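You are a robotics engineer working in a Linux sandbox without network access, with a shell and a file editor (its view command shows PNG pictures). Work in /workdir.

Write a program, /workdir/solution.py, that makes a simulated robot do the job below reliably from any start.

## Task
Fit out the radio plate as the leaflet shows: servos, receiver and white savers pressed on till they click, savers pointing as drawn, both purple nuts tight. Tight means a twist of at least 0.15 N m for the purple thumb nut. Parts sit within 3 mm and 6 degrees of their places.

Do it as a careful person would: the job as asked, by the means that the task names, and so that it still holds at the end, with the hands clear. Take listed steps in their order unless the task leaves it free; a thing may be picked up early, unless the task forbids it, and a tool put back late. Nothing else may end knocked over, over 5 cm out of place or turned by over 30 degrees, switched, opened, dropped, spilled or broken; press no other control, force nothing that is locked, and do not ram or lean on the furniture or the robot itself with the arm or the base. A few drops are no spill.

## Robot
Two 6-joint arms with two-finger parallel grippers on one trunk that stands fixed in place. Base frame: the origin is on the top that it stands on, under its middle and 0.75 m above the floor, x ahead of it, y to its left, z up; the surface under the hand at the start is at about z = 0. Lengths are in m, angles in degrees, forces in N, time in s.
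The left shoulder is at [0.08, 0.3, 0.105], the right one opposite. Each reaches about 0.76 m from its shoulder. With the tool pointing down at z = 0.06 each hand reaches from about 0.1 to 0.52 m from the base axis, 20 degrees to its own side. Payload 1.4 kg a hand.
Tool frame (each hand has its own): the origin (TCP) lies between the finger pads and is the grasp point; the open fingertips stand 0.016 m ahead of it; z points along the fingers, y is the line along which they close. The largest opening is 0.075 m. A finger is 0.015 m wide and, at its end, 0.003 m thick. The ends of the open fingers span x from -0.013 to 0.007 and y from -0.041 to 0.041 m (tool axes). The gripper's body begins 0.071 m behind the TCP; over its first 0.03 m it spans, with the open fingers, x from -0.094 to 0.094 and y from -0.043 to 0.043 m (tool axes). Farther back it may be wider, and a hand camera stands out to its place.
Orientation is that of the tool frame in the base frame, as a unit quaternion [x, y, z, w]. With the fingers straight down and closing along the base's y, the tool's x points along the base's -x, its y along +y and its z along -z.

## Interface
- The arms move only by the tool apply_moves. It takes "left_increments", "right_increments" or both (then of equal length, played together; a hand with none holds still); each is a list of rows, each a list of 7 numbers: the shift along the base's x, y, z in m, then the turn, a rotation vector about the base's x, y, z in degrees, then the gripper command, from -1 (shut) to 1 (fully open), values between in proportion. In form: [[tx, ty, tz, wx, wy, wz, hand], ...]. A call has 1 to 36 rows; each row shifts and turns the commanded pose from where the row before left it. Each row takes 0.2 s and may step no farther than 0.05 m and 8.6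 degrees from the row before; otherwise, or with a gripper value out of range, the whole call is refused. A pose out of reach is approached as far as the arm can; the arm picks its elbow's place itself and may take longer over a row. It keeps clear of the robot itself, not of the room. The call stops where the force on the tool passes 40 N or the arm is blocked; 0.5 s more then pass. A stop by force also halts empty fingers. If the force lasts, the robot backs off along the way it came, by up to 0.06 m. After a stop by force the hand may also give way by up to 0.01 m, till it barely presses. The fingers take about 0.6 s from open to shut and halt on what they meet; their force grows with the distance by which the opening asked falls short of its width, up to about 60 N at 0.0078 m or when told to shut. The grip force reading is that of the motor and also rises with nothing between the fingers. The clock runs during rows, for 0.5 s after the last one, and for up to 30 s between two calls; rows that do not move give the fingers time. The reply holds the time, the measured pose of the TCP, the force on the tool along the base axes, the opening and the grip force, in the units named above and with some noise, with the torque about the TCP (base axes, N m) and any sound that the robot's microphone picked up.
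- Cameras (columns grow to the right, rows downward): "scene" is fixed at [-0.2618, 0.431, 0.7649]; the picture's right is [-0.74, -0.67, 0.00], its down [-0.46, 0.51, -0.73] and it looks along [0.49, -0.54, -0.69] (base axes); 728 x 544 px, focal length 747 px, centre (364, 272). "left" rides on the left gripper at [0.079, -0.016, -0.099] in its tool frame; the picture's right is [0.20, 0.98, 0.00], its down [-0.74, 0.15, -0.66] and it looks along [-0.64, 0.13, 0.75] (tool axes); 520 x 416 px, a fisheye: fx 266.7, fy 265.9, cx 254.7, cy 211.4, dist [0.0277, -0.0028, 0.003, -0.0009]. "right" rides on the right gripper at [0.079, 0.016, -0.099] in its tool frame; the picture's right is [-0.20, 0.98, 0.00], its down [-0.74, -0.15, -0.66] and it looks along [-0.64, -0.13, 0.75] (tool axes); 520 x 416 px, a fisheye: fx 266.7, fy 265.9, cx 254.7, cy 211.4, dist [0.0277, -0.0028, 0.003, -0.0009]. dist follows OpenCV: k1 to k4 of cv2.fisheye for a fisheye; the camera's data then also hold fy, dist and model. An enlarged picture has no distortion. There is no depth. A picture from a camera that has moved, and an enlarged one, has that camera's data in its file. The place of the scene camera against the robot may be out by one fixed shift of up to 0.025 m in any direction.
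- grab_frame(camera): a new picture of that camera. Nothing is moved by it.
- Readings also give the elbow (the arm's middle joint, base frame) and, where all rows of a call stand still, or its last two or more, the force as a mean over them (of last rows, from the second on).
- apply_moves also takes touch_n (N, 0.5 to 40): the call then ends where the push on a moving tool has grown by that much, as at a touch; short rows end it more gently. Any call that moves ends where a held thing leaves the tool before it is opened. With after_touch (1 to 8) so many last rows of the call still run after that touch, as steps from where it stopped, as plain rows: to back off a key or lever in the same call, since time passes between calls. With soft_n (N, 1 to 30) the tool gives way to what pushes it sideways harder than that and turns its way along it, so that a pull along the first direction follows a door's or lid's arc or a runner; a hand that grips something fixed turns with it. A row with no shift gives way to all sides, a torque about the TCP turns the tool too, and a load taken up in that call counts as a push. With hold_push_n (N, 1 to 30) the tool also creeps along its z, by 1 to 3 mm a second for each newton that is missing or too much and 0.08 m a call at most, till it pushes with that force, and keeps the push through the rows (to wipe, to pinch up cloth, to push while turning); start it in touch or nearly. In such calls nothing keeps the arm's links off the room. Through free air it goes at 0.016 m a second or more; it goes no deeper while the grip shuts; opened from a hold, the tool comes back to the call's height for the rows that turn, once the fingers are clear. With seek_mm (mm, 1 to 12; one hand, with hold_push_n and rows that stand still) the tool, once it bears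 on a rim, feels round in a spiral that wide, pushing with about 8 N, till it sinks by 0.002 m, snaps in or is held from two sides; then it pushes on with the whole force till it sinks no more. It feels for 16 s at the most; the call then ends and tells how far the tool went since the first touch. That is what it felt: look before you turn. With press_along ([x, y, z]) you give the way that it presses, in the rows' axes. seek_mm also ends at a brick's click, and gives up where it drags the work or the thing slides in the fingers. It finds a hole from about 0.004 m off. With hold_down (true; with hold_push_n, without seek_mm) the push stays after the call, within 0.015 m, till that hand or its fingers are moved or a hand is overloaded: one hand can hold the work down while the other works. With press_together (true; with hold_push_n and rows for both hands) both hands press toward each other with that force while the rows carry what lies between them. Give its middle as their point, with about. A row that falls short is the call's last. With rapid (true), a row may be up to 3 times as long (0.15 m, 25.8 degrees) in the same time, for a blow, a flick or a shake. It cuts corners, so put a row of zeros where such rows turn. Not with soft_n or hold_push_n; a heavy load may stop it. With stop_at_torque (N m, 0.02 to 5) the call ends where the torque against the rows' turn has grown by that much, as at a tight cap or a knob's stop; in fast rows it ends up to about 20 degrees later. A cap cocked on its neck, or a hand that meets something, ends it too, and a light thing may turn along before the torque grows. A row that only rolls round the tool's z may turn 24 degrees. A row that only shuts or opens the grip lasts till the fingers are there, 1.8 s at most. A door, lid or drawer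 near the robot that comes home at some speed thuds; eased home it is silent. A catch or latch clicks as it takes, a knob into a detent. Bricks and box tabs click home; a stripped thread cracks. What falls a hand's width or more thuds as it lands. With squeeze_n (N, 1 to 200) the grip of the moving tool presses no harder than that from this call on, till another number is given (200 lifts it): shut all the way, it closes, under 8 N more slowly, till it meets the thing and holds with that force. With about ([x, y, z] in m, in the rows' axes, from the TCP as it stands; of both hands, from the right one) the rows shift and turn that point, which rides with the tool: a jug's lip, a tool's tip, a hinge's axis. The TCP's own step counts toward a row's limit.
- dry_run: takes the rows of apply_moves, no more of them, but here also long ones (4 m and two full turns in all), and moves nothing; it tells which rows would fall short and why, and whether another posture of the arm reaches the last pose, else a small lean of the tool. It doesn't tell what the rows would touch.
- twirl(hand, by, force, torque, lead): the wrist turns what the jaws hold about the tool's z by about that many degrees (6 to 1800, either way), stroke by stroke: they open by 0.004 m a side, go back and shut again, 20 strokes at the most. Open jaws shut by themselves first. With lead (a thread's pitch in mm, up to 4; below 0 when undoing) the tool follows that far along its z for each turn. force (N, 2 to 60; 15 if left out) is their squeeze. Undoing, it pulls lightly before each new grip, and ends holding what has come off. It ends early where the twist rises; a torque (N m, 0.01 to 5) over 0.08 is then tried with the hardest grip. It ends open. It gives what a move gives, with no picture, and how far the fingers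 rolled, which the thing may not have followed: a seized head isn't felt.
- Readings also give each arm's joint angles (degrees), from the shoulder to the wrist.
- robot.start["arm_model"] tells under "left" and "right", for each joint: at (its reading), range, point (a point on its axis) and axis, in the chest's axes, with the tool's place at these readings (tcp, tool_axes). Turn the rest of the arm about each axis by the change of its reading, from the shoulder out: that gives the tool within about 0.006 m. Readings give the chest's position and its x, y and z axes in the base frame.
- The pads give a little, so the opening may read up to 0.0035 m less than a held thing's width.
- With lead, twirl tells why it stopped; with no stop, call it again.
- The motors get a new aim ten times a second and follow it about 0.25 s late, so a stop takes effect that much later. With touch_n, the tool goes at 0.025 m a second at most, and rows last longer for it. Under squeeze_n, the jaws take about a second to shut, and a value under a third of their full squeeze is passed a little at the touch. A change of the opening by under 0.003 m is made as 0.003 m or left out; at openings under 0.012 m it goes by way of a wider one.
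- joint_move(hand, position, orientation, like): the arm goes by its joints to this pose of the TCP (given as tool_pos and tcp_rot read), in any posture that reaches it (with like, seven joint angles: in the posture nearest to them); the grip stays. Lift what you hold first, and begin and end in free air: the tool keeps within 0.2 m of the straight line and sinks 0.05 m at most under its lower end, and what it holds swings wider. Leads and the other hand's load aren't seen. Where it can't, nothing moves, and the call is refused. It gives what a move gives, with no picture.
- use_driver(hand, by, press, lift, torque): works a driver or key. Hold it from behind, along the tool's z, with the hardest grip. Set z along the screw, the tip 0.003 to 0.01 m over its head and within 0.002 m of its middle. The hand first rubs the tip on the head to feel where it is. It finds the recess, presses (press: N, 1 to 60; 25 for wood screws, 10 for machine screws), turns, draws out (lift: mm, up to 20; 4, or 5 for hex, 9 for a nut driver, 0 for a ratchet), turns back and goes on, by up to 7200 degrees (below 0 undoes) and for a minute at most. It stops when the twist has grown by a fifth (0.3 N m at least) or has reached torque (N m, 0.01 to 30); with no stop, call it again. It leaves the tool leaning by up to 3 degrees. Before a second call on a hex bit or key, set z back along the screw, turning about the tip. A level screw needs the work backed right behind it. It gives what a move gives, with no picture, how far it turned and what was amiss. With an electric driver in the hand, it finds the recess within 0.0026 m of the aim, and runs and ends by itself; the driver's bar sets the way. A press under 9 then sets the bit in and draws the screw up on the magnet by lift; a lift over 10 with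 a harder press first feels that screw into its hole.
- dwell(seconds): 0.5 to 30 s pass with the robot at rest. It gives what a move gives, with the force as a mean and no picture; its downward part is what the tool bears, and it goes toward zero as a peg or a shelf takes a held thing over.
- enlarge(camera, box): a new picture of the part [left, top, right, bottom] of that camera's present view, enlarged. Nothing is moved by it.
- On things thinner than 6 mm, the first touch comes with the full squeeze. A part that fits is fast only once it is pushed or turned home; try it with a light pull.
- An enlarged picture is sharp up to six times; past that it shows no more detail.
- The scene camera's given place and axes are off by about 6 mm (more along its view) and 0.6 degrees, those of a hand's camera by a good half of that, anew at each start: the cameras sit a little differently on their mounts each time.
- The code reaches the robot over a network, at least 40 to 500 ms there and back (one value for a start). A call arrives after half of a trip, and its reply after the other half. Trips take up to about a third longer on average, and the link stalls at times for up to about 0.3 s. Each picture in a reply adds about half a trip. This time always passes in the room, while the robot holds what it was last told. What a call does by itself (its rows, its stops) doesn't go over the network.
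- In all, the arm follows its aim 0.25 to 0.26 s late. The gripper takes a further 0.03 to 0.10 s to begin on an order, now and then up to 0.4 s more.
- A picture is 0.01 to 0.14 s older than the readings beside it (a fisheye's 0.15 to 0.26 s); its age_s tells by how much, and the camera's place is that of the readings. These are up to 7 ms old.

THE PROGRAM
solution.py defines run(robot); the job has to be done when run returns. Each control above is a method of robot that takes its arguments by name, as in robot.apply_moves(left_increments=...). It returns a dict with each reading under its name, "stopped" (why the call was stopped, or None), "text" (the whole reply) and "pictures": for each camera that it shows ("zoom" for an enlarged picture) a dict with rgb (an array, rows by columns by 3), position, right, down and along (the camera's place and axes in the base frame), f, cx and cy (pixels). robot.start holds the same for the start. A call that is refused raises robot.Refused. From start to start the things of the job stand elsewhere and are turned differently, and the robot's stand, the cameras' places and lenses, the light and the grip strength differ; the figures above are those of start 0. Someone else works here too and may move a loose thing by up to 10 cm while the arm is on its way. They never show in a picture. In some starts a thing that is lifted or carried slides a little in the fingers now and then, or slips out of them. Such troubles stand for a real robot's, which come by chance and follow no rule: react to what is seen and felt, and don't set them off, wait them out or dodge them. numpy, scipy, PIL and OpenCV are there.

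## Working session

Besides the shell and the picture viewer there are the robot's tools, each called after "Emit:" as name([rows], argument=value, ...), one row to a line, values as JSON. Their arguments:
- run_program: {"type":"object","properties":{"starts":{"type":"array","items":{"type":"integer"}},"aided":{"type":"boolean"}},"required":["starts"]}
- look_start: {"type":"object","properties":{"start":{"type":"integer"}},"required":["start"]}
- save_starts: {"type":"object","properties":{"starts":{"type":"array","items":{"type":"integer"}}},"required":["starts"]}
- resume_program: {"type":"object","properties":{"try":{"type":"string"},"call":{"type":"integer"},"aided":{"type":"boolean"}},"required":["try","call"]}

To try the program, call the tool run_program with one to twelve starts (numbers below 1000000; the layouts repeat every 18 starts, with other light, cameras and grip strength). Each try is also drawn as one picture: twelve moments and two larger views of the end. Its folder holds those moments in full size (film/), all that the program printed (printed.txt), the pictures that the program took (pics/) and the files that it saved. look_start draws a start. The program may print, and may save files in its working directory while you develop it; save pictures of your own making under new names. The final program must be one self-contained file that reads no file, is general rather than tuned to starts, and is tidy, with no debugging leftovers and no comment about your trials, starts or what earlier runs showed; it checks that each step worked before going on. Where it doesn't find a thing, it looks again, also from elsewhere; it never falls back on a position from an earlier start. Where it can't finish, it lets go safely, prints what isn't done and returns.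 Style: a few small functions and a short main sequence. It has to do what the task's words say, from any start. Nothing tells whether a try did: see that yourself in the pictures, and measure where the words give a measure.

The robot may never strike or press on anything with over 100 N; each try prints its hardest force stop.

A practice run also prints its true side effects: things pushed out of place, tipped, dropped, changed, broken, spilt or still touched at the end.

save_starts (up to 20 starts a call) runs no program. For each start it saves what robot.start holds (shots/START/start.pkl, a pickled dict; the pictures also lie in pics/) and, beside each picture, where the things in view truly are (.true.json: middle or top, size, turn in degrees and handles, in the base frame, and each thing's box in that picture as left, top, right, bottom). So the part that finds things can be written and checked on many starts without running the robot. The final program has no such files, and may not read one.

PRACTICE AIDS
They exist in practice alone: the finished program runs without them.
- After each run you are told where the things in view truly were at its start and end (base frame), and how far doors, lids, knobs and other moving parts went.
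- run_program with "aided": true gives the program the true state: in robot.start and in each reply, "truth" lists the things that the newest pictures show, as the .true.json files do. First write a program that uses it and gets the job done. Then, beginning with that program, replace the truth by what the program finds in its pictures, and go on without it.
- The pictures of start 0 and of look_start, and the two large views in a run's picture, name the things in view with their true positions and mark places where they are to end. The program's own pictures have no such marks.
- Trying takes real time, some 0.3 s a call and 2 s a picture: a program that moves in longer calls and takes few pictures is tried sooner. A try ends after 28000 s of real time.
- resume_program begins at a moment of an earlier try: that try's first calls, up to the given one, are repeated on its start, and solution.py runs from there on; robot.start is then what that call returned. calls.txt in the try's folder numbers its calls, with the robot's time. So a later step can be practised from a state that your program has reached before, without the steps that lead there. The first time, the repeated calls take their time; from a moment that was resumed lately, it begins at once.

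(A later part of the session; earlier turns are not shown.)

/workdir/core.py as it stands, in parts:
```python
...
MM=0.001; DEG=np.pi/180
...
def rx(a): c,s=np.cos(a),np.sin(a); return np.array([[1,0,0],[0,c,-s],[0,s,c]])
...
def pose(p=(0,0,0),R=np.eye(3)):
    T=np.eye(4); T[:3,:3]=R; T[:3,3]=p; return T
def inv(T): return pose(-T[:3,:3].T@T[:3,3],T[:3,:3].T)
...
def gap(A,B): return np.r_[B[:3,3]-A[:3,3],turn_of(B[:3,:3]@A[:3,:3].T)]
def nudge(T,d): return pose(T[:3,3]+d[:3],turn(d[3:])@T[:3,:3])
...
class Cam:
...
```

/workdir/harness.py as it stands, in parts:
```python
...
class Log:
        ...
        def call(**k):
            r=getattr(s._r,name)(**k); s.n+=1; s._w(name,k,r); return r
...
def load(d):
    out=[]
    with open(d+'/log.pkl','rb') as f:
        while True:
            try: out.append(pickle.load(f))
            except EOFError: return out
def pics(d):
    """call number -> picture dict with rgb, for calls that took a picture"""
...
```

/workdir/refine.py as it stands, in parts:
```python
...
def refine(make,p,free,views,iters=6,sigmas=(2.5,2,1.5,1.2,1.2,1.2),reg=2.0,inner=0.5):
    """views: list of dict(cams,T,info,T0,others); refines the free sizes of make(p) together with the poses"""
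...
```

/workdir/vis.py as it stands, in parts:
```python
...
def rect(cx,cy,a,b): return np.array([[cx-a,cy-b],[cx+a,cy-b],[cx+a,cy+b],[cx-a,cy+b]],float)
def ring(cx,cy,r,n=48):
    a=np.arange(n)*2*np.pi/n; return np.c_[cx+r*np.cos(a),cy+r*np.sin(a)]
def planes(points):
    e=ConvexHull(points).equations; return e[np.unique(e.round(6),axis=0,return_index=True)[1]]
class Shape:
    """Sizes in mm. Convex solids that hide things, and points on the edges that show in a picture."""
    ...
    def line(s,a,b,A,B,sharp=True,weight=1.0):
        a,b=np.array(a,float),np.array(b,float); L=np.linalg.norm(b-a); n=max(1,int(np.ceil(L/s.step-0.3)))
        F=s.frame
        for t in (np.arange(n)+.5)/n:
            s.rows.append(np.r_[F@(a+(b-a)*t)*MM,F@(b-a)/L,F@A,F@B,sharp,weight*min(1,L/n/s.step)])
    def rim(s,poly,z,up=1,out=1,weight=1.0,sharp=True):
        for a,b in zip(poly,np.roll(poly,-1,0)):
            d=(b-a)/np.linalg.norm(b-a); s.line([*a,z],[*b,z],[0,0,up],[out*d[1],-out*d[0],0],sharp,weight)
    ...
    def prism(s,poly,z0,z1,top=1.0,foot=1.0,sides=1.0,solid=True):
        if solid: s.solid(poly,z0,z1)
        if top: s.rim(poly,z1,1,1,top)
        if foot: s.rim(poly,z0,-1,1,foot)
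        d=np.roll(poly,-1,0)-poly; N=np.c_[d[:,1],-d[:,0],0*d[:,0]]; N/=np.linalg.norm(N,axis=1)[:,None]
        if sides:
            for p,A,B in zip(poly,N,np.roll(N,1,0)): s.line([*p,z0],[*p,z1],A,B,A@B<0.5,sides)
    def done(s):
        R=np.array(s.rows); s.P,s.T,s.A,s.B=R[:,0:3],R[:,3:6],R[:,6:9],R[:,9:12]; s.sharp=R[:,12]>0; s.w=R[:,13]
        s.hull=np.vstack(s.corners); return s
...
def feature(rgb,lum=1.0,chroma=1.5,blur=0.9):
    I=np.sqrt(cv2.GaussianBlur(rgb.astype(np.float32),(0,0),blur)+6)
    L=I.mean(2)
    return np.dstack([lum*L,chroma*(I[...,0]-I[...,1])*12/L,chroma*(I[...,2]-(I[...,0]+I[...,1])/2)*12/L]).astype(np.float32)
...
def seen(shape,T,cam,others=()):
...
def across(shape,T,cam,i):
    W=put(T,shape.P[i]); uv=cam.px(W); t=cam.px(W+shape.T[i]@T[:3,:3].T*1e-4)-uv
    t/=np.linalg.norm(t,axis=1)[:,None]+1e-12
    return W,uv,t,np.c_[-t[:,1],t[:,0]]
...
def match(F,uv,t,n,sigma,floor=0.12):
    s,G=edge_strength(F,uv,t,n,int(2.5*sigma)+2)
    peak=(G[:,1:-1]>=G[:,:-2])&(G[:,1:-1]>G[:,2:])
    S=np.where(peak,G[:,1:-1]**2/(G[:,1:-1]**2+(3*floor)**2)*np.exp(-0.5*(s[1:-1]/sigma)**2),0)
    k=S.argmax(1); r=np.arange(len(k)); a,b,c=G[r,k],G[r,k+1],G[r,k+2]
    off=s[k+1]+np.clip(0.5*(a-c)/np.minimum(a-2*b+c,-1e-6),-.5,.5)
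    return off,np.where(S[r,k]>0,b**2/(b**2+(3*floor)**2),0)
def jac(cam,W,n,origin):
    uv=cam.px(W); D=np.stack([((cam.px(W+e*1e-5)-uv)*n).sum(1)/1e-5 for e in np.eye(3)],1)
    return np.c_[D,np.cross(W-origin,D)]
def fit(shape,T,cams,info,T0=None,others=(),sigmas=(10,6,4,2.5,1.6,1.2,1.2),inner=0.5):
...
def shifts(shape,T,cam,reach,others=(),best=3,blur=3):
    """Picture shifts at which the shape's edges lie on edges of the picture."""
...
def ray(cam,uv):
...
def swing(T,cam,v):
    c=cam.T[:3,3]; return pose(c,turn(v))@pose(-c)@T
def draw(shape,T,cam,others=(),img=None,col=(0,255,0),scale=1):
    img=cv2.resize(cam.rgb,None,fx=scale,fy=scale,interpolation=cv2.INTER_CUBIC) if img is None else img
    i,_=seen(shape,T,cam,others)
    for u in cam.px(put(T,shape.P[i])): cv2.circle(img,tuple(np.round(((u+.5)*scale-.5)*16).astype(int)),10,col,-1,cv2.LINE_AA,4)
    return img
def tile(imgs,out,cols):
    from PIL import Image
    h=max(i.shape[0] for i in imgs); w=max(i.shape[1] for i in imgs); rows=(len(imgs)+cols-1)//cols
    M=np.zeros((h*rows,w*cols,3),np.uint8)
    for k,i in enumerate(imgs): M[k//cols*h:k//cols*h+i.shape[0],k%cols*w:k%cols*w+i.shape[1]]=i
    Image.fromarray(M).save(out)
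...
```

Emit:
run_program(starts=[3,4,7,11,13,14])

```text
start 3: the program ran to its end; ended at 18 s after 14 calls; force stops 0; side effects: none; picture: runs/009_start3/film.png
truly, at the start (base frame, m): radio plate middle [0.255, -0.189, 0.045], turned -111.0 degrees; orange battery pack middle [0.307, 0.003, 0.015], turned -93.0 degrees; yellow battery bar middle [0.285, -0.35, 0.004], turned -63.0 degrees; blue servo middle [0.417, -0.019, 0.01], turned 112.0 degrees; white servo saver middle [0.408, -0.158, 0.006], turned -132.0 degrees; red servo middle [0.111, 0.03, 0.01], turned -134.0 degrees; white servo saver middle [0.428, 0.047, 0.006], turned 0.0 degrees; green receiver middle [0.482, -0.001, 0.009], turned -126.0 degrees; purple thumb nut middle [0.425, -0.296, 0.008], turned 162.0 degrees; purple thumb nut middle [0.209, -0.366, 0.008], turned 155.0 degrees; intake trumpet middle [0.409, 0.273, 0.021], turned -90.0 degrees; intake trumpet middle [0.405, 0.325, 0.021], turned -90.0 degrees; intake trumpet middle [0.405, 0.221, 0.021], turned -90.0 degrees; brass thumb nut middle [0.47, 0.31, 0.008], turned -90.0 degrees; cylinder head middle [0.324, 0.25, 0.017], turned -90.0 degrees; brass thumb nut middle [0.47, 0.245, 0.008], turned -90.0 degrees
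truly, at the end (base frame, m): radio plate middle [0.255, -0.189, 0.045], turned -111.0 degrees; orange battery pack middle [0.307, 0.003, 0.015], turned -93.0 degrees; yellow battery bar middle [0.285, -0.35, 0.004], turned -63.0 degrees; blue servo middle [0.417, -0.019, 0.01], turned 112.0 degrees; white servo saver middle [0.408, -0.158, 0.006], turned -132.0 degrees; red servo middle [0.111, 0.03, 0.01], turned -134.0 degrees; white servo saver middle [0.428, 0.047, 0.006], turned 0.0 degrees; green receiver middle [0.482, -0.001, 0.009], turned -126.0 degrees; purple thumb nut middle [0.425, -0.296, 0.008], turned 162.0 degrees; purple thumb nut middle [0.209, -0.366, 0.008], turned 155.0 degrees; cylinder head middle [0.324, 0.25, 0.017], turned -90.0 degrees; intake trumpet middle [0.405, 0.325, 0.021], turned -90.0 degrees; intake trumpet middle [0.409, 0.273, 0.021], turned -90.0 degrees; intake trumpet middle [0.405, 0.221, 0.021], turned -90.0 degrees; intake trumpet middle [0.409, 0.169, 0.021], turned -90.0 degrees; brass thumb nut middle [0.47, 0.31, 0.008], turned -90.0 degrees

start 4: the program ran to its end; ended at 19 s after 14 calls; force stops 0; side effects: none; picture: runs/009_start4/film.png
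truly, at the start (base frame, m): radio plate middle [0.209, -0.138, 0.045], turned 1.0 degrees; orange battery pack middle [0.409, -0.134, 0.015], turned 153.0 degrees; yellow battery bar middle [0.224, -0.33, 0.004], turned -97.0 degrees; blue servo middle [0.11, -0.006, 0.01], turned -34.0 degrees; white servo saver middle [0.444, 0.062, 0.006], turned 45.0 degrees; red servo middle [0.556, 0.098, 0.01], turned 126.0 degrees; white servo saver middle [0.342, -0.001, 0.006], turned 134.0 degrees; green receiver middle [0.351, -0.261, 0.009], turned -67.0 degrees; purple thumb nut middle [0.466, -0.113, 0.008], turned -86.0 degrees; purple thumb nut middle [0.368, -0.195, 0.008], turned 74.0 degrees; intake trumpet middle [0.409, 0.273, 0.021], turned -90.0 degrees; intake trumpet middle [0.405, 0.325, 0.021], turned -90.0 degrees; intake trumpet middle [0.405, 0.221, 0.021], turned -90.0 degrees; brass thumb nut middle [0.47, 0.31, 0.008], turned -90.0 degrees; cylinder head middle [0.324, 0.25, 0.017], turned -90.0 degrees; brass thumb nut middle [0.47, 0.245, 0.008], turned -90.0 degrees
truly, at the end (base frame, m): radio plate middle [0.209, -0.138, 0.045], turned 1.0 degrees; orange battery pack middle [0.409, -0.134, 0.015], turned 153.0 degrees; yellow battery bar middle [0.224, -0.33, 0.004], turned -97.0 degrees; blue servo middle [0.11, -0.006, 0.01], turned -34.0 degrees; white servo saver middle [0.444, 0.062, 0.006], turned 45.0 degrees; red servo middle [0.556, 0.098, 0.01], turned 126.0 degrees; white servo saver middle [0.342, -0.001, 0.006], turned 134.0 degrees; green receiver middle [0.351, -0.261, 0.009], turned -67.0 degrees; purple thumb nut middle [0.466, -0.113, 0.008], turned -86.0 degrees; purple thumb nut middle [0.368, -0.195, 0.008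], turned 74.0 degrees; cylinder head middle [0.324, 0.25, 0.017], turned -90.0 degrees; intake trumpet middle [0.405, 0.325, 0.021], turned -90.0 degrees; intake trumpet middle [0.409, 0.273, 0.021], turned -90.0 degrees; intake trumpet middle [0.405, 0.221, 0.021], turned -90.0 degrees; intake trumpet middle [0.409, 0.169, 0.021], turned -90.0 degrees; brass thumb nut middle [0.47, 0.31, 0.008], turned -90.0 degrees

start 7: the program ran to its end; ended at 22 s after 14 calls; force stops 0; side effects: none; picture: runs/009_start7/film.png
truly, at the start (base frame, m): radio plate middle [0.25, -0.103, 0.045], turned -140.0 degrees; orange battery pack middle [0.373, -0.255, 0.015], turned -46.0 degrees; yellow battery bar middle [0.201, -0.351, 0.004], turned -103.0 degrees; blue servo middle [0.453, -0.249, 0.01], turned 63.0 degrees; white servo saver middle [0.39, -0.089, 0.006], turned -15.0 degrees; red servo middle [0.37, 0.071, 0.01], turned -157.0 degrees; white servo saver middle [0.305, 0.069, 0.006], turned -76.0 degrees; green receiver middle [0.464, -0.072, 0.009], turned 169.0 degrees; purple thumb nut middle [0.232, -0.284, 0.008], turned -56.0 degrees; purple thumb nut middle [0.432, 0.002, 0.008], turned -25.0 degrees; intake trumpet middle [0.409, 0.273, 0.021], turned -90.0 degrees; intake trumpet middle [0.405, 0.325, 0.021], turned -90.0 degrees; intake trumpet middle [0.405, 0.221, 0.021], turned -90.0 degrees; brass thumb nut middle [0.47, 0.31, 0.008], turned -90.0 degrees; cylinder head middle [0.324, 0.25, 0.017], turned -90.0 degrees; brass thumb nut middle [0.47, 0.245, 0.008], turned -90.0 degrees
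truly, at the end (base frame, m): radio plate middle [0.25, -0.103, 0.045], turned -140.0 degrees; orange battery pack middle [0.373, -0.255, 0.015], turned -46.0 degrees; yellow battery bar middle [0.201, -0.351, 0.004], turned -103.0 degrees; blue servo middle [0.453, -0.249, 0.01], turned 63.0 degrees; white servo saver middle [0.39, -0.089, 0.006], turned -15.0 degrees; red servo middle [0.37, 0.071, 0.01], turned -157.0 degrees; white servo saver middle [0.305, 0.069, 0.006], turned -76.0 degrees; green receiver middle [0.464, -0.072, 0.009], turned 169.0 degrees; purple thumb nut middle [0.232, -0.284, 0.008], turned -56.0 degrees; purple thumb nut middle [0.432, 0.002, 0.008], turned -25.0 degrees; cylinder head middle [0.324, 0.25, 0.017], turned -90.0 degrees; intake trumpet middle [0.405, 0.325, 0.021], turned -90.0 degrees; intake trumpet middle [0.409, 0.273, 0.021], turned -90.0 degrees; intake trumpet middle [0.405, 0.221, 0.021], turned -90.0 degrees; intake trumpet middle [0.409, 0.169, 0.021], turned -90.0 degrees; brass thumb nut middle [0.47, 0.31, 0.008], turned -90.0 degrees

start 11: the program ran to its end; ended at 15 s after 14 calls; force stops 0; side effects: none; picture: runs/009_start11/film.png
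truly, at the start (base frame, m): radio plate middle [0.254, -0.073, 0.045], turned -94.0 degrees; orange battery pack middle [0.352, -0.278, 0.015], turned 15.0 degrees; yellow battery bar middle [0.181, -0.223, 0.004], turned -60.0 degrees; blue servo middle [0.225, 0.177, 0.01], turned -145.0 degrees; white servo saver middle [0.163, -0.021, 0.006], turned 148.0 degrees; red servo middle [0.382, -0.015, 0.01], turned 115.0 degrees; white servo saver middle [0.397, 0.045, 0.006], turned -74.0 degrees; green receiver middle [0.463, 0.214, 0.009], turned -150.0 degrees; purple thumb nut middle [0.285, -0.225, 0.008], turned 158.0 degrees; purple thumb nut middle [0.405, -0.089, 0.008], turned 50.0 degrees; intake trumpet middle [0.355, 0.271, 0.021], turned -90.0 degrees; intake trumpet middle [0.359, 0.323, 0.021], turned -90.0 degrees; brass thumb nut middle [0.42, 0.295, 0.008], turned -90.0 degrees; intake trumpet middle [0.359, 0.219, 0.021], turned -90.0 degrees; brass thumb nut middle [0.42, 0.36, 0.008], turned -90.0 degrees; intake trumpet middle [0.355, 0.375, 0.021], turned -90.0 degrees
truly, at the end (base frame, m): radio plate middle [0.254, -0.073, 0.045], turned -94.0 degrees; orange battery pack middle [0.352, -0.278, 0.015], turned 15.0 degrees; yellow battery bar middle [0.181, -0.223, 0.004], turned -60.0 degrees; blue servo middle [0.225, 0.177, 0.01], turned -145.0 degrees; white servo saver middle [0.163, -0.021, 0.006], turned 148.0 degrees; red servo middle [0.382, -0.015, 0.01], turned 115.0 degrees; white servo saver middle [0.397, 0.045, 0.006], turned -74.0 degrees; green receiver middle [0.463, 0.214, 0.009], turned -150.0 degrees; purple thumb nut middle [0.285, -0.225, 0.008], turned 158.0 degrees; purple thumb nut middle [0.405, -0.089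, 0.008], turned 50.0 degrees; cylinder head middle [0.274, 0.3, 0.017], turned -90.0 degrees; intake trumpet middle [0.355, 0.271, 0.021], turned -90.0 degrees; intake trumpet middle [0.359, 0.323, 0.021], turned -90.0 degrees; intake trumpet middle [0.359, 0.219, 0.021], turned -90.0 degrees; intake trumpet middle [0.355, 0.375, 0.021], turned -90.0 degrees; brass thumb nut middle [0.42, 0.295, 0.008], turned -90.0 degrees

start 13: the program ran to its end; ended at 21 s after 14 calls; force stops 0; side effects: none; picture: runs/009_start13/film.png
truly, at the start (base frame, m): radio plate middle [0.183, -0.081, 0.045], turned -175.0 degrees; orange battery pack middle [0.412, -0.244, 0.015], turned -64.0 degrees; yellow battery bar middle [0.437, -0.307, 0.004], turned -102.0 degrees; blue servo middle [0.494, -0.035, 0.01], turned -65.0 degrees; white servo saver middle [0.282, -0.266, 0.006], turned -49.0 degrees; red servo middle [0.379, 0.055, 0.01], turned -75.0 degrees; white servo saver middle [0.345, -0.059, 0.006], turned 172.0 degrees; green receiver middle [0.472, -0.182, 0.009], turned 110.0 degrees; purple thumb nut middle [0.497, -0.254, 0.008], turned 112.0 degrees; purple thumb nut middle [0.347, -0.175, 0.008], turned -1.0 degrees; intake trumpet middle [0.409, 0.273, 0.021], turned -90.0 degrees; intake trumpet middle [0.405, 0.325, 0.021], turned -90.0 degrees; intake trumpet middle [0.405, 0.221, 0.021], turned -90.0 degrees; brass thumb nut middle [0.47, 0.31, 0.008], turned -90.0 degrees; cylinder head middle [0.324, 0.25, 0.017], turned -90.0 degrees; brass thumb nut middle [0.47, 0.245, 0.008], turned -90.0 degrees
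truly, at the end (base frame, m): radio plate middle [0.183, -0.081, 0.045], turned -175.0 degrees; orange battery pack middle [0.412, -0.244, 0.015], turned -64.0 degrees; yellow battery bar middle [0.437, -0.307, 0.004], turned -102.0 degrees; blue servo middle [0.494, -0.035, 0.01], turned -65.0 degrees; white servo saver middle [0.282, -0.266, 0.006], turned -49.0 degrees; red servo middle [0.379, 0.055, 0.01], turned -75.0 degrees; white servo saver middle [0.345, -0.059, 0.006], turned 172.0 degrees; green receiver middle [0.472, -0.182, 0.009], turned 110.0 degrees; purple thumb nut middle [0.497, -0.254, 0.008], turned 112.0 degrees; purple thumb nut middle [0.347, -0.175, 0.008], turned -1.0 degrees; cylinder head middle [0.324, 0.25, 0.017], turned -90.0 degrees; intake trumpet middle [0.405, 0.325, 0.021], turned -90.0 degrees; intake trumpet middle [0.409, 0.273, 0.021], turned -90.0 degrees; intake trumpet middle [0.405, 0.221, 0.021], turned -90.0 degrees; intake trumpet middle [0.409, 0.169, 0.021], turned -90.0 degrees; brass thumb nut middle [0.47, 0.31, 0.008], turned -90.0 degrees

start 14: the program ran to its end; ended at 16 s after 14 calls; force stops 0; side effects: none; picture: runs/009_start14/film.png
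truly, at the start (base frame, m): radio plate middle [0.316, -0.188, 0.045], turned -81.0 degrees; orange battery pack middle [0.17, -0.206, 0.015], turned 44.0 degrees; yellow battery bar middle [0.33, -0.356, 0.004], turned -77.0 degrees; blue servo middle [0.479, -0.212, 0.01], turned -177.0 degrees; white servo saver middle [0.505, -0.069, 0.006], turned 107.0 degrees; red servo middle [0.434, -0.008, 0.01], turned -138.0 degrees; white servo saver middle [0.337, 0.053, 0.006], turned 18.0 degrees; green receiver middle [0.337, -0.032, 0.009], turned -82.0 degrees; purple thumb nut middle [0.408, -0.409, 0.008], turned 96.0 degrees; purple thumb nut middle [0.429, -0.299, 0.008], turned 96.0 degrees; intake trumpet middle [0.405, 0.275, 0.021], turned -90.0 degrees; intake trumpet middle [0.409, 0.223, 0.021], turned -90.0 degrees; brass thumb nut middle [0.47, 0.26, 0.008], turned -90.0 degrees; intake trumpet middle [0.405, 0.171, 0.021], turned -90.0 degrees; cylinder head middle [0.324, 0.2, 0.017], turned -90.0 degrees; brass thumb nut middle [0.47, 0.195, 0.008], turned -90.0 degrees
truly, at the end (base frame, m): radio plate middle [0.316, -0.188, 0.045], turned -81.0 degrees; orange battery pack middle [0.17, -0.206, 0.015], turned 44.0 degrees; yellow battery bar middle [0.33, -0.356, 0.004], turned -77.0 degrees; blue servo middle [0.479, -0.212, 0.01], turned -177.0 degrees; white servo saver middle [0.505, -0.069, 0.006], turned 107.0 degrees; red servo middle [0.434, -0.008, 0.01], turned -138.0 degrees; white servo saver middle [0.337, 0.053, 0.006], turned 18.0 degrees; green receiver middle [0.337, -0.032, 0.009], turned -82.0 degrees; purple thumb nut middle [0.408, -0.409, 0.008], turned 96.0 degrees; purple thumb nut middle [0.429, -0.299, 0.008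], turned 96.0 degrees; intake trumpet middle [0.405, 0.275, 0.021], turned -90.0 degrees; cylinder head middle [0.324, 0.2, 0.017], turned -90.0 degrees; intake trumpet middle [0.409, 0.223, 0.021], turned -90.0 degrees; engine crankcase middle [0.345, 0.42, 0.07], turned -90.0 degrees; intake trumpet middle [0.405, 0.171, 0.021], turned -90.0 degrees; brass thumb nut middle [0.47, 0.26, 0.008], turned -90.0 degrees
```

View /workdir/tmp/a.png

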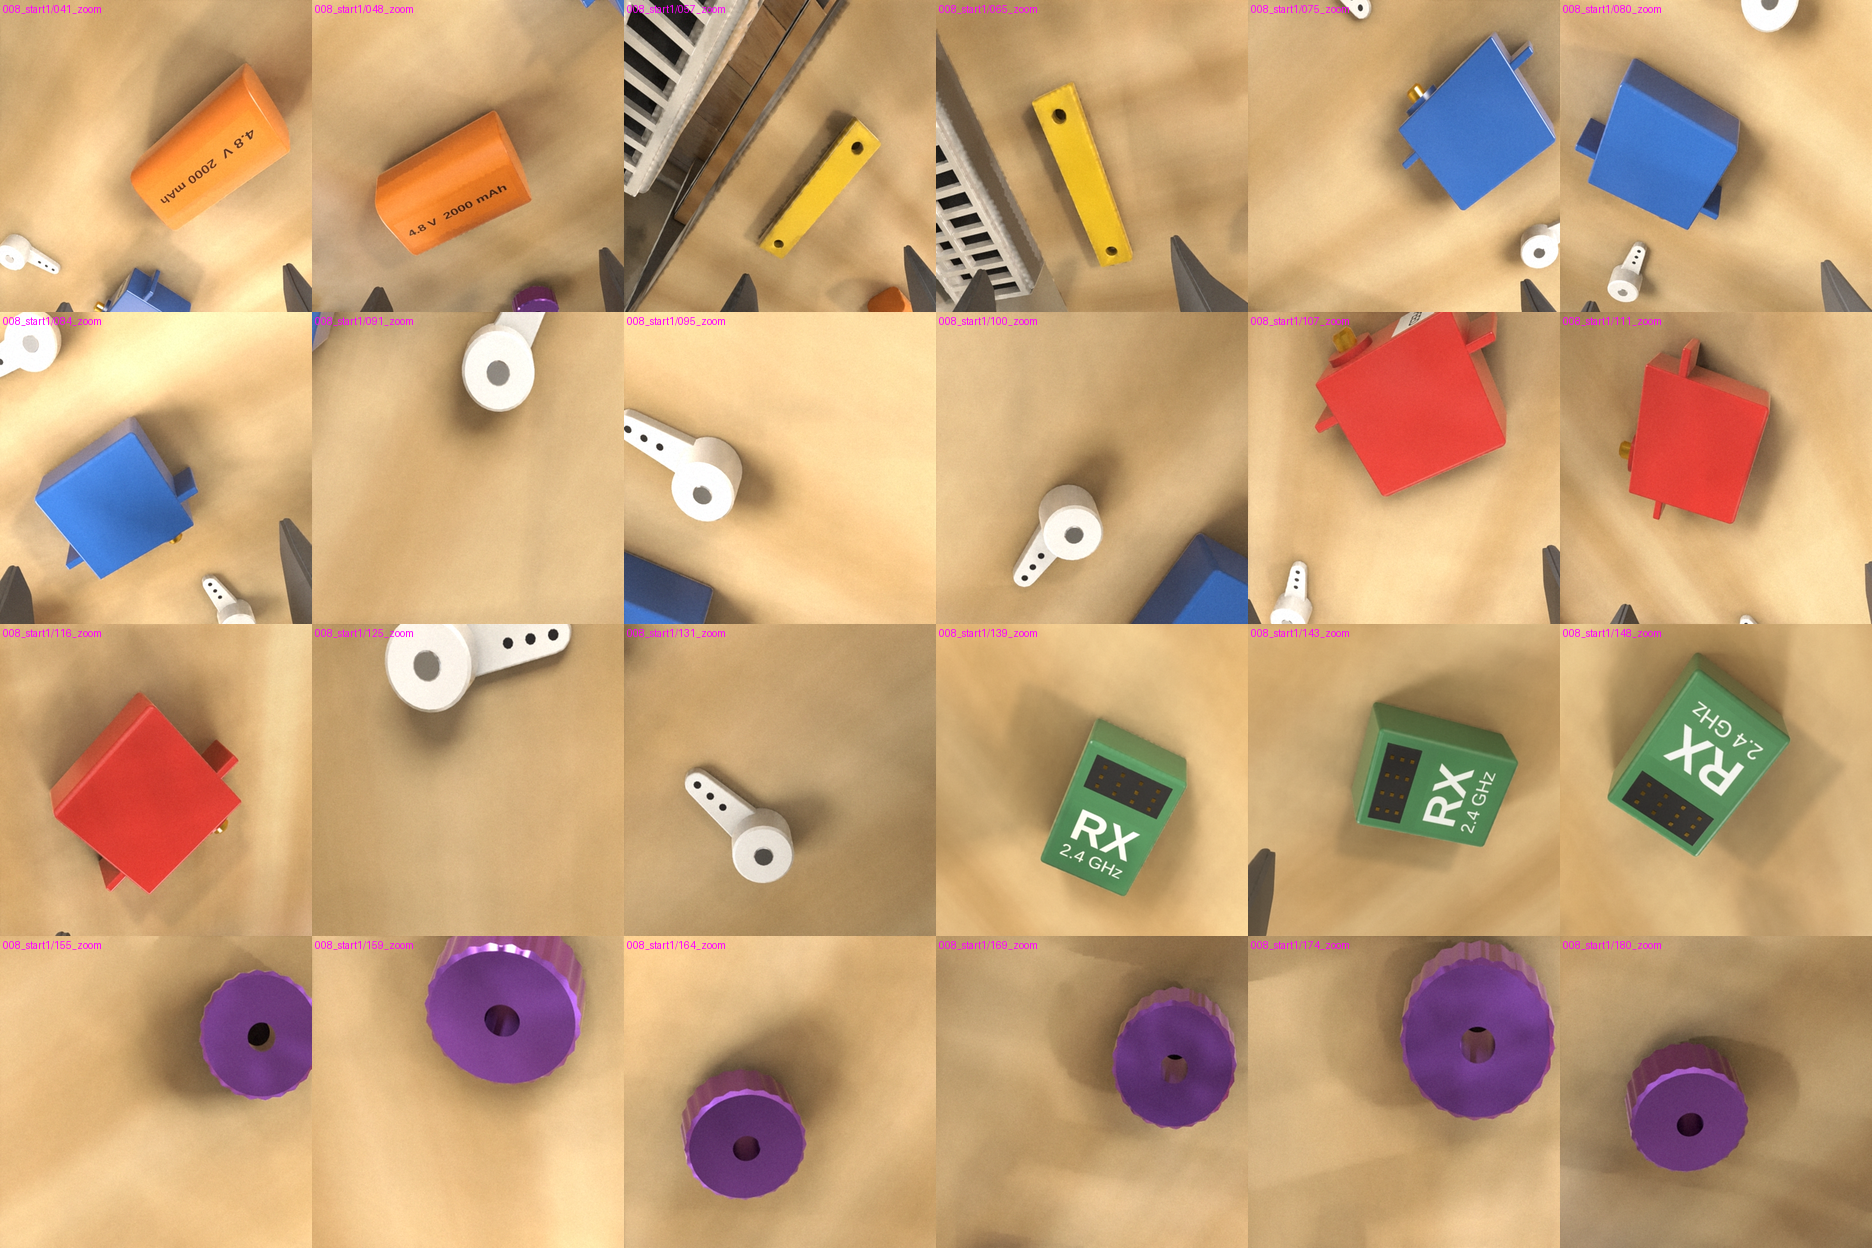

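```bash
cd /workdir
cat > shapes.py <<'EOF'
from vis import *
def loft(s,A,B,weight=1.0):
    """Convex piece between two 3-D outlines; only its silhouette counts."""
    A,B=np.array(A,float),np.array(B,float); c=np.vstack([A,B]).mean(0); n=len(A)
    N=np.array([np.cross(B[(i+1)%n]-A[i],B[i]-A[(i+1)%n]) for i in range(n)]); N/=np.linalg.norm(N,axis=1)[:,None]
    N*=np.sign(((A+B)/2-c)[0]@N[0])
    for i in range(n): s.line(A[i],B[i],N[i],N[i-1],False,weight)
    P=np.vstack([A,B])*MM; s.solids.append(planes(P)); s.corners.append(P)
    return N
FINGER=dict(f0=5,b0=-4,t0=2.6,z0=16,zb=16,f1=6.5,b1=-22,t1=7,z1=-11,f2=9,b2=-42,t2=24,y0=0,y2=0,bo=0)
def finger_shape(width,p=FINGER):
    s=Shape(1.0)
    for sg in (1,-1):
        def level(f,b,t,z,zb,y): return [[f,sg*(width/2+y),z],[f,sg*(width/2+t),z],[b+p['bo']*t/7,sg*(width/2+t),zb],[b,sg*(width/2+y),zb]]
        L=[level(p['f0'],p['b0'],p['t0'],p['z0'],p['zb'],p['y0']),level(p['f1'],p['b1'],p['t1'],p['z1'],p['z1'],p['y0']),level(p['f2'],p['b2'],p['t2'],-40,-40,p['y2'])]
        N=loft(s,L[0],L[1]); loft(s,L[1],L[2],.7)
        for i in range(4): s.line(L[0][i],L[0][(i+1)%4],N[i],[0,0,1],False,3)
    return s.done()
SERVO=dict(a=10,b=20,h=37,f0=27,f1=29.5,fa=9.5,fb=27,sy=-10,br=6.5,bh=39,sr=3,sh=44,l0=3,l1=17,la=8.5)
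def servo_shape(p=SERVO):
    s=Shape(1.0)
    s.prism(rect(0,0,p['a'],p['b']),0,p['h'])
    for sg in (1,-1): s.prism(rect(0,sg*(p['fb']+p['b']-1)/2,p['fa'],(p['fb']-p['b']+1)/2),p['f0'],p['f1'])
    s.prism(ring(0,p['sy'],p['br']),p['h'],p['bh'],.7,0,.7); s.prism(ring(0,p['sy'],p['sr']),p['bh'],p['sh'],1.5,1,1.5)
    s.rim(rect(0,(p['l0']+p['l1'])/2,p['la'],(p['l1']-p['l0'])/2),p['h'],weight=1.5)
    return s.done()
RX=dict(a=13,b=18,h=17,l0=7,l1=15.5,la=10)
def receiver_shape(p=RX):
    s=Shape(1.0); s.prism(rect(0,0,p['a'],p['b']),0,p['h'])
    s.rim(rect(0,(p['l0']+p['l1'])/2,p['la'],(p['l1']-p['l0'])/2),p['h'],weight=2)
    return s.done()
PACK=dict(a=14.5,b=26,h=29,r=7)
def battery_shape(p=PACK):
    s=Shape(1.2); s.frame=rx(np.pi/2); r=p['r']; t=np.linspace(0,np.pi/2,8)
    poly=np.vstack([c+r*np.c_[np.cos(t+k*np.pi/2),np.sin(t+k*np.pi/2)] for k,c in enumerate(np.roll(rect(0,p['h']/2,p['a']-r,p['h']/2-r),2,0))])
    s.prism(poly,-p['b'],p['b']); return s.done()
BAR=dict(a=9,b=44,h=8,y=35,r=3)
def bar_shape(p=BAR):
    s=Shape(1.2); s.prism(rect(0,0,p['a'],p['b']),0,p['h'])
    for y in (-p['y'],p['y']): s.rim(ring(0,y,p['r'],24),p['h'],1,-1,3)
    return s.done()
NUT=dict(r=11.8,z=5,h=15,n=6,hole=2.6,top=11.5)
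def nut_shape(p=NUT):
    s=Shape(0.8); s.prism(ring(0,0,p['r']),p['z'],p['h']-.5,0); s.rim(ring(0,0,p['top']),p['h']); s.prism(ring(0,0,p['n']),0,p['z'],0); s.rim(ring(0,0,p['hole'],24),p['h'],1,-1,3)
    return s.done()
SAVER=dict(r=7.5,h=12,w0=4.5,w1=3,y1=-20.5,a0=0,a1=3.5,hole=2.3,d0=-12,d1=-16,d2=-20,dr=.9)
def saver_shape(p=SAVER):
    s=Shape(0.7); s.prism(ring(0,0,p['r']),0,p['h']); t=np.linspace(np.pi,2*np.pi,9)
    s.prism(np.vstack([np.c_[p['w1']*np.cos(t),p['y1']+p['w1']*np.sin(t)],[[p['w0'],-5],[-p['w0'],-5]]]),p['a0'],p['a1'])
    s.rim(ring(0,0,p['hole'],24),p['h'],1,-1,2)
    for k in ('d0','d1','d2'): s.rim(ring(0,p[k],p['dr'],8),p['a1'],1,-1,2)
    return s.done()
EOF
cat > tmp/f1.py <<'EOF'
import sys,glob; sys.path.insert(0,'/workdir')
from refine import *; from harness import *; from shapes import *
np.set_printoptions(precision=1,suppress=True,linewidth=200)
G=[]
for d in sorted(glob.glob('runs/009*'))+['runs/008_start1']:
    L=load(d); PI=pics(d)
    for side in('right','left'):
        cs=[]
        for a,b in zip(L,L[1:]):
            if b[1]=='note:finger' and b[2]['side']==side and b[2]['w']>0.005:
                c=Cam(rgb(PI[a[0]])); c.T=inv(b[2]['Tr'])@c.T; c.F=feature(c.rgb); c.w=b[2]['w']*1000; cs.append(c)
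        T0=pose([0.0795,0.0165*(1 if side=='right' else -1),-0.100],Rotation.from_matrix([c.T[:3,:3] for c in cs]).mean().as_matrix())
        for c in cs: c.T=T0
        G.append(dict(d=d,side=side,cams=cs[:3],T=np.eye(4)))
info=np.diag([1/.004**2]*3+[1/(.3*DEG)**2]*3)
p=dict(FINGER); free=[k for k in p if k not in('z0',)]
def lin(g,p,sg,dp=False):
    A=[];B=[];o=[];ws=[];sc=[]
    for cam in g['cams']:
        S=finger_shape(cam.w,p); i,outl=seen(S,g['T'],cam); W,uv,t,n=across(S,g['T'],cam,i); off,q=match(cam.F,uv,t,n,sg); J=jac(cam,W,n,g['T'][:3,3])
        A.append(J);o.append(off);ws.append(S.w[i]*q/(1+(off/sg)**2)**2/(1.5*sg)**2); sc.append((S.w[i]*q*np.exp(-.5*off**2/2)).sum()/S.w[i].sum())
        if dp:
            D=[]
            for k in free:
                for h in(1e-3,-1e-3):
                    S2=finger_shape(cam.w,{**p,k:p[k]+h})
                    if S2.P.shape==S.P.shape: break
                D.append((((S2.P-S.P)[i]/h)*J[:,:3]).sum(1))
            B.append(np.array(D).T)
    return [np.concatenate(x) if x else None for x in(A,B,o,ws)]+[np.mean(sc)]
for g in G:
    c=g['cams'][0]; S=finger_shape(c.w,p); best=None
    for al in (-8,0,8):
        T=pose(c.T[:3,2]*al*MM)
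        for sc,sh,m in shifts(S,T,c,80,best=1):
            T=nudge(T,np.r_[c.T[:3,:2]@sh/c.f*0.125,0,0,0]); r=fit(S,T,[c],info,np.eye(4))
            if best is None or r[1]>best[1]: best=r
    g['T']=best[0]
for sg in (12,10,8,8,6,6,4,4,3,3,2,2,2,2):
    Hs=np.eye(len(free))/3.**2; gs=np.zeros(len(free)); sc=[]
    for g in G:
        for _ in range(2):
            A,_,o,w,s=lin(g,p,sg); g['T']=nudge(g['T'],np.linalg.solve(A.T@(A*w[:,None])+info,A.T@(w*o)+info@gap(g['T'],np.eye(4))))
        A,B,o,w,s=lin(g,p,sg,True); sc.append(s)
        Haa=A.T@(A*w[:,None])+info; Hab=A.T@(B*w[:,None]); ga=A.T@(w*o)+info@gap(g['T'],np.eye(4))
        Hs+=B.T@(B*w[:,None])-Hab.T@np.linalg.solve(Haa,Hab); gs+=B.T@(w*o)-Hab.T@np.linalg.solve(Haa,ga)
    for k,x in zip(free,np.linalg.solve(Hs,gs)): p[k]=round(float(p[k]+x),2)
print(p,np.round(sc,2))
for g in G: e=gap(np.eye(4),g['T']); print(g['d'][-7:],g['side'],e[:3]/MM,e[3:]/DEG)
print('mean',np.mean([g['T'][:3,3] for g in G],0)/MM)
tile([draw(finger_shape(c.w,p),g['T'],c) for g in (G[0],G[5]) for c in g['cams']],'tmp/a.png',3)
EOF
time python3 tmp/f1.py
```

```text
{'f0': 5.21, 'b0': -6.99, 't0': 2.87, 'z0': 16, 'zb': 15.89, 'f1': 5.29, 'b1': -26.82, 't1': 7.64, 'z1': -10.93, 'f2': 5.6, 'b2': -57.53, 't2': 19.52, 'y0': 0.1, 'y2': 3.09, 'bo': 0.0} [0.8 0.8 0.8 0.8 0.7 0.7 0.8 0.7 0.8 0.8 0.8 0.8 0.7 0.8]
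start11 right [ 3.   0.6 -3.8] [-0.3 -0.  -0. ]
start11 left [ 1.4 -0.4 -1.8] [ 0.1  0.1 -0. ]
start13 right [ 0.8 -3.4 -4.6] [-0.2 -0.2 -0.1]
start13 left [-4.   1.2  2.9] [-0.   0.   0.3]
start14 right [-1.8 -0.8  1.5] [-0.4 -0.  -0.2]
start14 left [ 1.8 -2.4 -5.1] [ 0.3  0.2 -0.1]
_start3 right [-3.3  1.1 -2.3] [ 0.  -0.2 -0.1]
_start3 left [ 2.5  6.3 -4.4] [ 0.1  0.2 -0.1]
_start4 right [ 4.9  0.1 -6.2] [-0.1  0.2  0. ]
_start4 left [ 0.6  3.4 -3. ] [-0.3  0.1 -0. ]
_start7 right [-1.6 -2.2 -2.8] [-0.1  0.  -0. ]
_start7 left [-3.3  2.9  5.7] [-0.6  0.2  0.2]
_start1 right [-1.2  0.5  1.8] [ 0.1 -0.   0. ]
_start1 left [-0.2  1.1 -1.3] [0.1 0.  0.2]
mean [-0.   0.6 -1.7]
real	1m35.070s
user	1m34.848s
sys	0m0.280s
```

View /workdir/tmp/a.png

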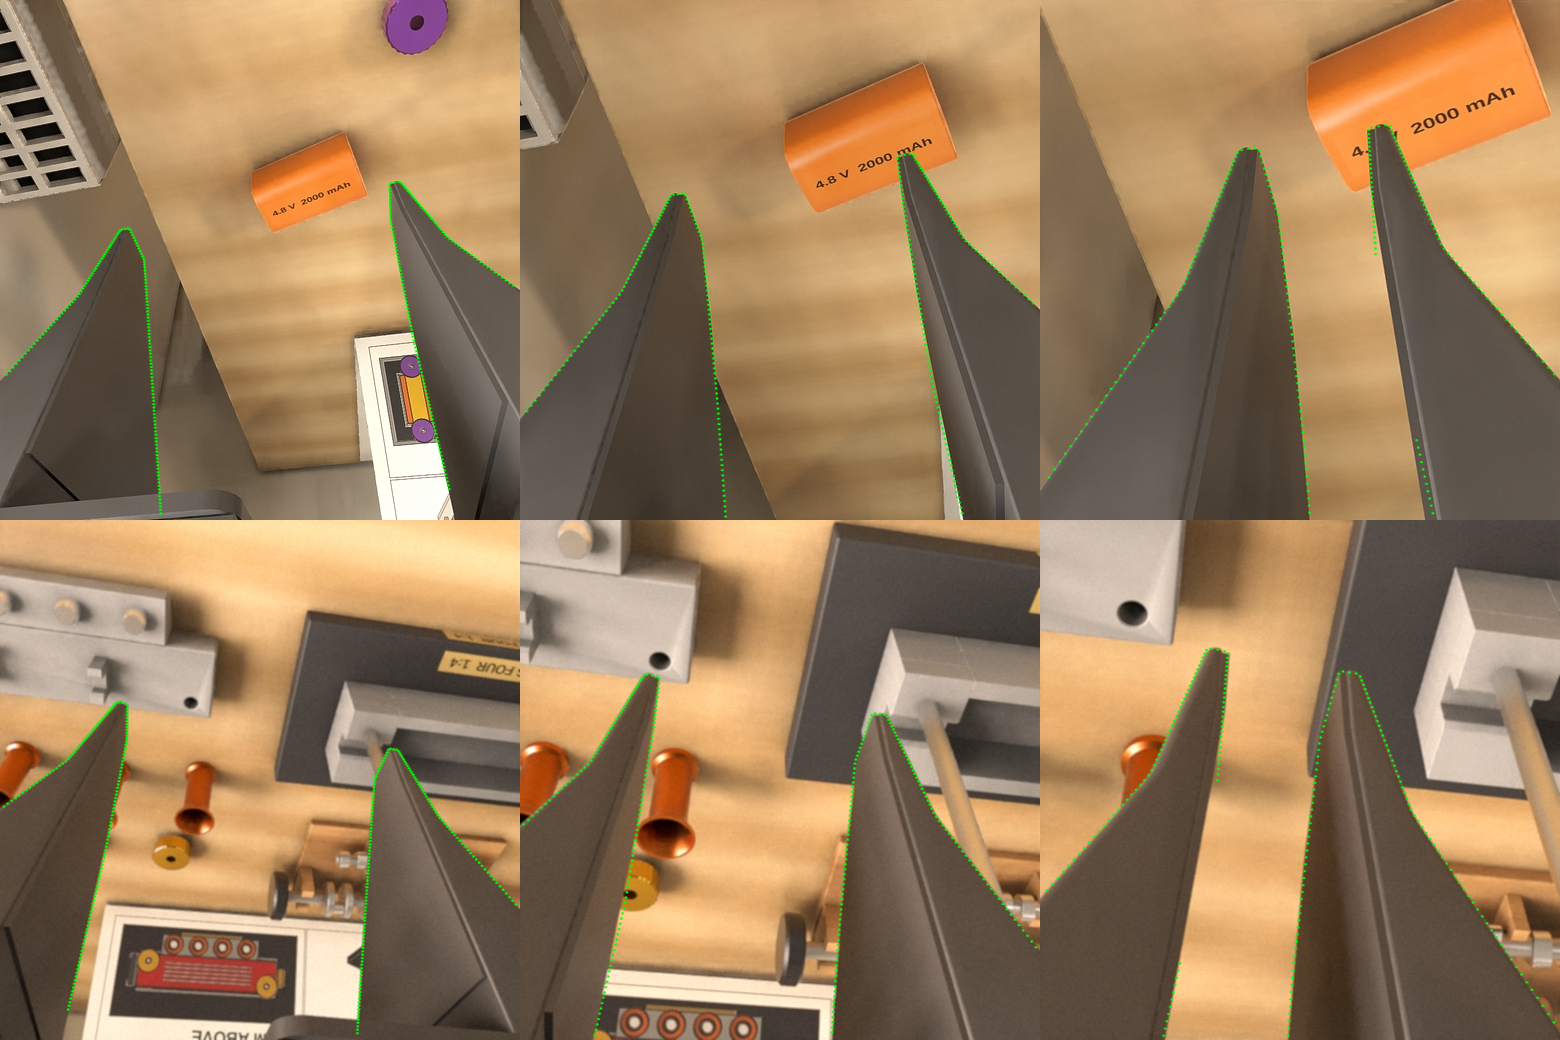

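```bash
cd /workdir; cat > tmp/s1.py <<'EOF'
import sys,glob,json,pickle; sys.path.insert(0,'/workdir')
from refine import *; from harness import *; from shapes import *
np.set_printoptions(precision=1,suppress=True,linewidth=200)
K={'servo':(servo_shape,SERVO,('a','b')),'receiver':(receiver_shape,RX,('b',)),'pack':(battery_shape,PACK,('b',)),'bar':(bar_shape,BAR,('b',)),'nut':(nut_shape,NUT,('h',)),'saver':(saver_shape,SAVER,('h',))}
items=[]
d='runs/008_start1'; L=load(d); PI=pics(d)
for a,b in zip(L,L[1:]):
    if b[1]=='note:part': items.append((rgb(PI[a[0]]),b[2]['t']))
for d in glob.glob('runs/004*'):
    for i,t in enumerate(json.load(open(d+'/idx.json'))):
        p=json.load(open(f'{d}/pics/{i+1:03d}_zoom.json')); p['file']=f'{d}/pics/{i+1:03d}_zoom.png'; items.append((rgb(p),t))
ALL={}
for k,(make,par,fixed) in K.items():
    S=make(); V=[]; mid=(S.hull.min(0)+S.hull.max(0))/2
    for p,t in items:
        if t['name'].split()[-1]!=k: continue
        cam=Cam(p); cam.F=feature(cam.rgb,0.7,2.0); c=[]
        Rs=[rz(t['yaw']*DEG)] if k!='servo' else [rz((t['yaw']+y)*DEG)@ry(s*np.pi/2) for y in (0,90,180,270) for s in(1,-1)]
        info=np.diag([1/.008**2]*3+[1/(2.5*DEG)**2]*3)
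        for j,R in enumerate(Rs):
            T=pose(np.array(t['centre'])-R@mid,R)
            for sc,sh,m in shifts(S,T,cam,260,best=2,blur=4): c.append((sc,j,swing(T,cam,np.cross(ray(cam,m),ray(cam,m+sh)))))
        if not c: continue
        c.sort(key=lambda x:-x[0]); r=max(((fit(S,T,[cam],info,sigmas=(14,10,6,4,3,2,2)),j,T) for _,j,T in c[:6]),key=lambda r:r[0][1])
        if r[0][1]>0.25 and r[0][3]>40: V.append(dict(cams=[cam],T=r[0][0],T0=r[2],info=info,j=r[1]))
    if k=='servo': print([v['j'] for v in V])
    print(k,len(V),end=' '); p=refine(make,par,[x for x in par if x not in fixed],V,iters=12,sigmas=(6,5,4,4,3,3,2,2,1.5))
    S=make(p); V.sort(key=lambda v:-v['score']); ims=[]
    for v in (V[1],V[len(V)//3],V[2*len(V)//3]):
        c=v['cams'][0]; u=c.px(put(v['T'],mid)).astype(int); im=np.pad(draw(S,v['T'],c),((200,200),(200,200),(0,0))); ims.append(im[u[1]+35:u[1]+365,u[0]+35:u[0]+365])
    ALL[k]=ims
tile([ALL[k][i] for i in range(3) for k in K],'tmp/b.png',6)
EOF
time python3 tmp/s1.py
```

```text
Traceback (most recent call last):
  File "/workdir/tmp/s1.py", line 11, in <module>
    p=json.load(open(f'{d}/pics/{i+1:03d}_zoom.json')); p['file']=f'{d}/pics/{i+1:03d}_zoom.png'; items.append((rgb(p),t))
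                ~~~~^^^^^^^^^^^^^^^^^^^^^^^^^^^^^^^^^
FileNotFoundError: [Errno 2] No such file or directory: 'runs/004_start5/pics/009_zoom.json'

real	0m1.190s
user	0m1.251s
sys	0m0.087s
```

```bash
cd /workdir; python3 - <<'EOF'
s=open('tmp/s1.py').read()
s=s.replace("p=json.load(open(f'{d}/pics/{i+1:03d}_zoom.json')); p['file']=f'{d}/pics/{i+1:03d}_zoom.png'","f=sorted(glob.glob(d+'/pics/*zoom.png'))[i]; p=json.load(open(f[:-3]+'json')); p['file']=f")
open('tmp/s1.py','w').write(s)
s=open('shapes.py').read()
s=s.replace("FINGER=dict(f0=5,b0=-4,t0=2.6,z0=16,zb=16,f1=6.5,b1=-22,t1=7,z1=-11,f2=9,b2=-42,t2=24,y0=0,y2=0,bo=0)","FINGER={'f0': 5.2, 'b0': -7.0, 't0': 2.9, 'z0': 16, 'zb': 16, 'f1': 5.3, 'b1': -26.8, 't1': 7.6, 'z1': -10.9, 'f2': 5.6, 'b2': -57.5, 't2': 19.5, 'y0': 0.1, 'y2': 3.1, 'bo': 0.0}")
open('shapes.py','w').write(s)
EOF
time python3 tmp/s1.py
```

```text
[7, 0]
servo 2 score 0.289 {'h': (37.54, 0.46), 'f0': (26.74, 0.45), 'f1': (26.77, 0.57), 'fa': (11.36, 0.42), 'fb': (27.26, 0.15), 'sy': (-9.2, 0.56), 'br': (6.5, 2.0), 'bh': (39.0, 2.0), 'sr': (2.83, 1.11), 'sh': (44.85, 1.24), 'l0': (3.0, 2.0), 'l1': (17.0, 2.0), 'la': (8.5, 2.0)}
receiver 10 score 0.666 {'a': (12.82, 0.02), 'h': (16.36, 0.11), 'l0': (6.68, 0.05), 'l1': (15.11, 0.05), 'la': (10.23, 0.04)}
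pack 10 score 0.797 {'a': (14.33, 0.05), 'h': (28.39, 0.21), 'r': (6.83, 0.21)}
bar 10 score 0.779 {'a': (8.5, 0.03), 'h': (7.45, 0.08), 'y': (35.33, 0.06), 'r': (2.75, 0.03)}
nut 20 score 0.574 {'r': (12.22, 0.04), 'z': (5.41, 0.07), 'n': (6.29, 0.12), 'hole': (2.67, 0.02), 'top': (12.25, 0.04)}
saver 20 score 0.619 {'r': (7.47, 0.03), 'w0': (4.5, 0.04), 'w1': (2.97, 0.04), 'y1': (-20.83, 0.1), 'a0': (-0.02, 0.12), 'a1': (3.44, 0.1), 'hole': (2.31, 0.03), 'd0': (-12.88, 0.07), 'd1': (-16.86, 0.08), 'd2': (-20.83, 0.1), 'dr': (0.84, 0.02)}
real	0m27.034s
user	0m26.814s
sys	0m0.260s
```

```bash
cd /workdir; sed -i "s/for y in (0,90,180,270) for s in(1,-1)/for y in range(0,360,10) for s in(1,-1)/; s/'nut':(nut_shape,NUT,('h',))/'nut':(nut_shape,NUT,('top',))/; s/(\[v\['j'\] for v in V\])/([(v['j']\/\/2*10,v['j']%2) for v in V])/; s/for _,j,T in c\[:6\]/for _,j,T in c[:12]/" tmp/s1.py; sed -i "s/hole=2.6,top=11.5/hole=2.6,top=11.8/" shapes.py; time python3 tmp/s1.py
```

```text
[(60, 0), (70, 1), (250, 0), (250, 0), (70, 1), (70, 1), (70, 0), (70, 1), (340, 0), (70, 1), (70, 1), (250, 0), (70, 1), (70, 1), (70, 1), (70, 1), (70, 1), (250, 0), (250, 0)]
servo 19 score 0.71 {'h': (37.69, 0.04), 'f0': (25.92, 0.04), 'f1': (28.22, 0.05), 'fa': (9.73, 0.07), 'fb': (26.95, 0.03), 'sy': (-9.97, 0.07), 'br': (6.69, 0.13), 'bh': (39.85, 0.08), 'sr': (2.71, 0.06), 'sh': (43.46, 0.08), 'l0': (4.36, 0.14), 'l1': (16.86, 0.11), 'la': (10.0, 0.07)}
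receiver 10 score 0.666 {'a': (12.82, 0.02), 'h': (16.36, 0.11), 'l0': (6.68, 0.05), 'l1': (15.11, 0.05), 'la': (10.23, 0.04)}
pack 10 score 0.797 {'a': (14.33, 0.05), 'h': (28.39, 0.21), 'r': (6.83, 0.21)}
bar 10 score 0.779 {'a': (8.5, 0.03), 'h': (7.45, 0.08), 'y': (35.33, 0.06), 'r': (2.75, 0.03)}
nut 20 score 0.568 {'r': (12.1, 0.03), 'z': (4.75, 0.33), 'h': (14.86, 0.33), 'n': (6.85, 0.37), 'hole': (2.64, 0.01)}
saver 20 score 0.619 {'r': (7.47, 0.03), 'w0': (4.5, 0.04), 'w1': (2.97, 0.04), 'y1': (-20.83, 0.1), 'a0': (-0.02, 0.12), 'a1': (3.44, 0.1), 'hole': (2.31, 0.03), 'd0': (-12.88, 0.07), 'd1': (-16.86, 0.08), 'd2': (-20.83, 0.1), 'dr': (0.84, 0.02)}
real	0m53.898s
user	0m53.775s
sys	0m0.206s
```

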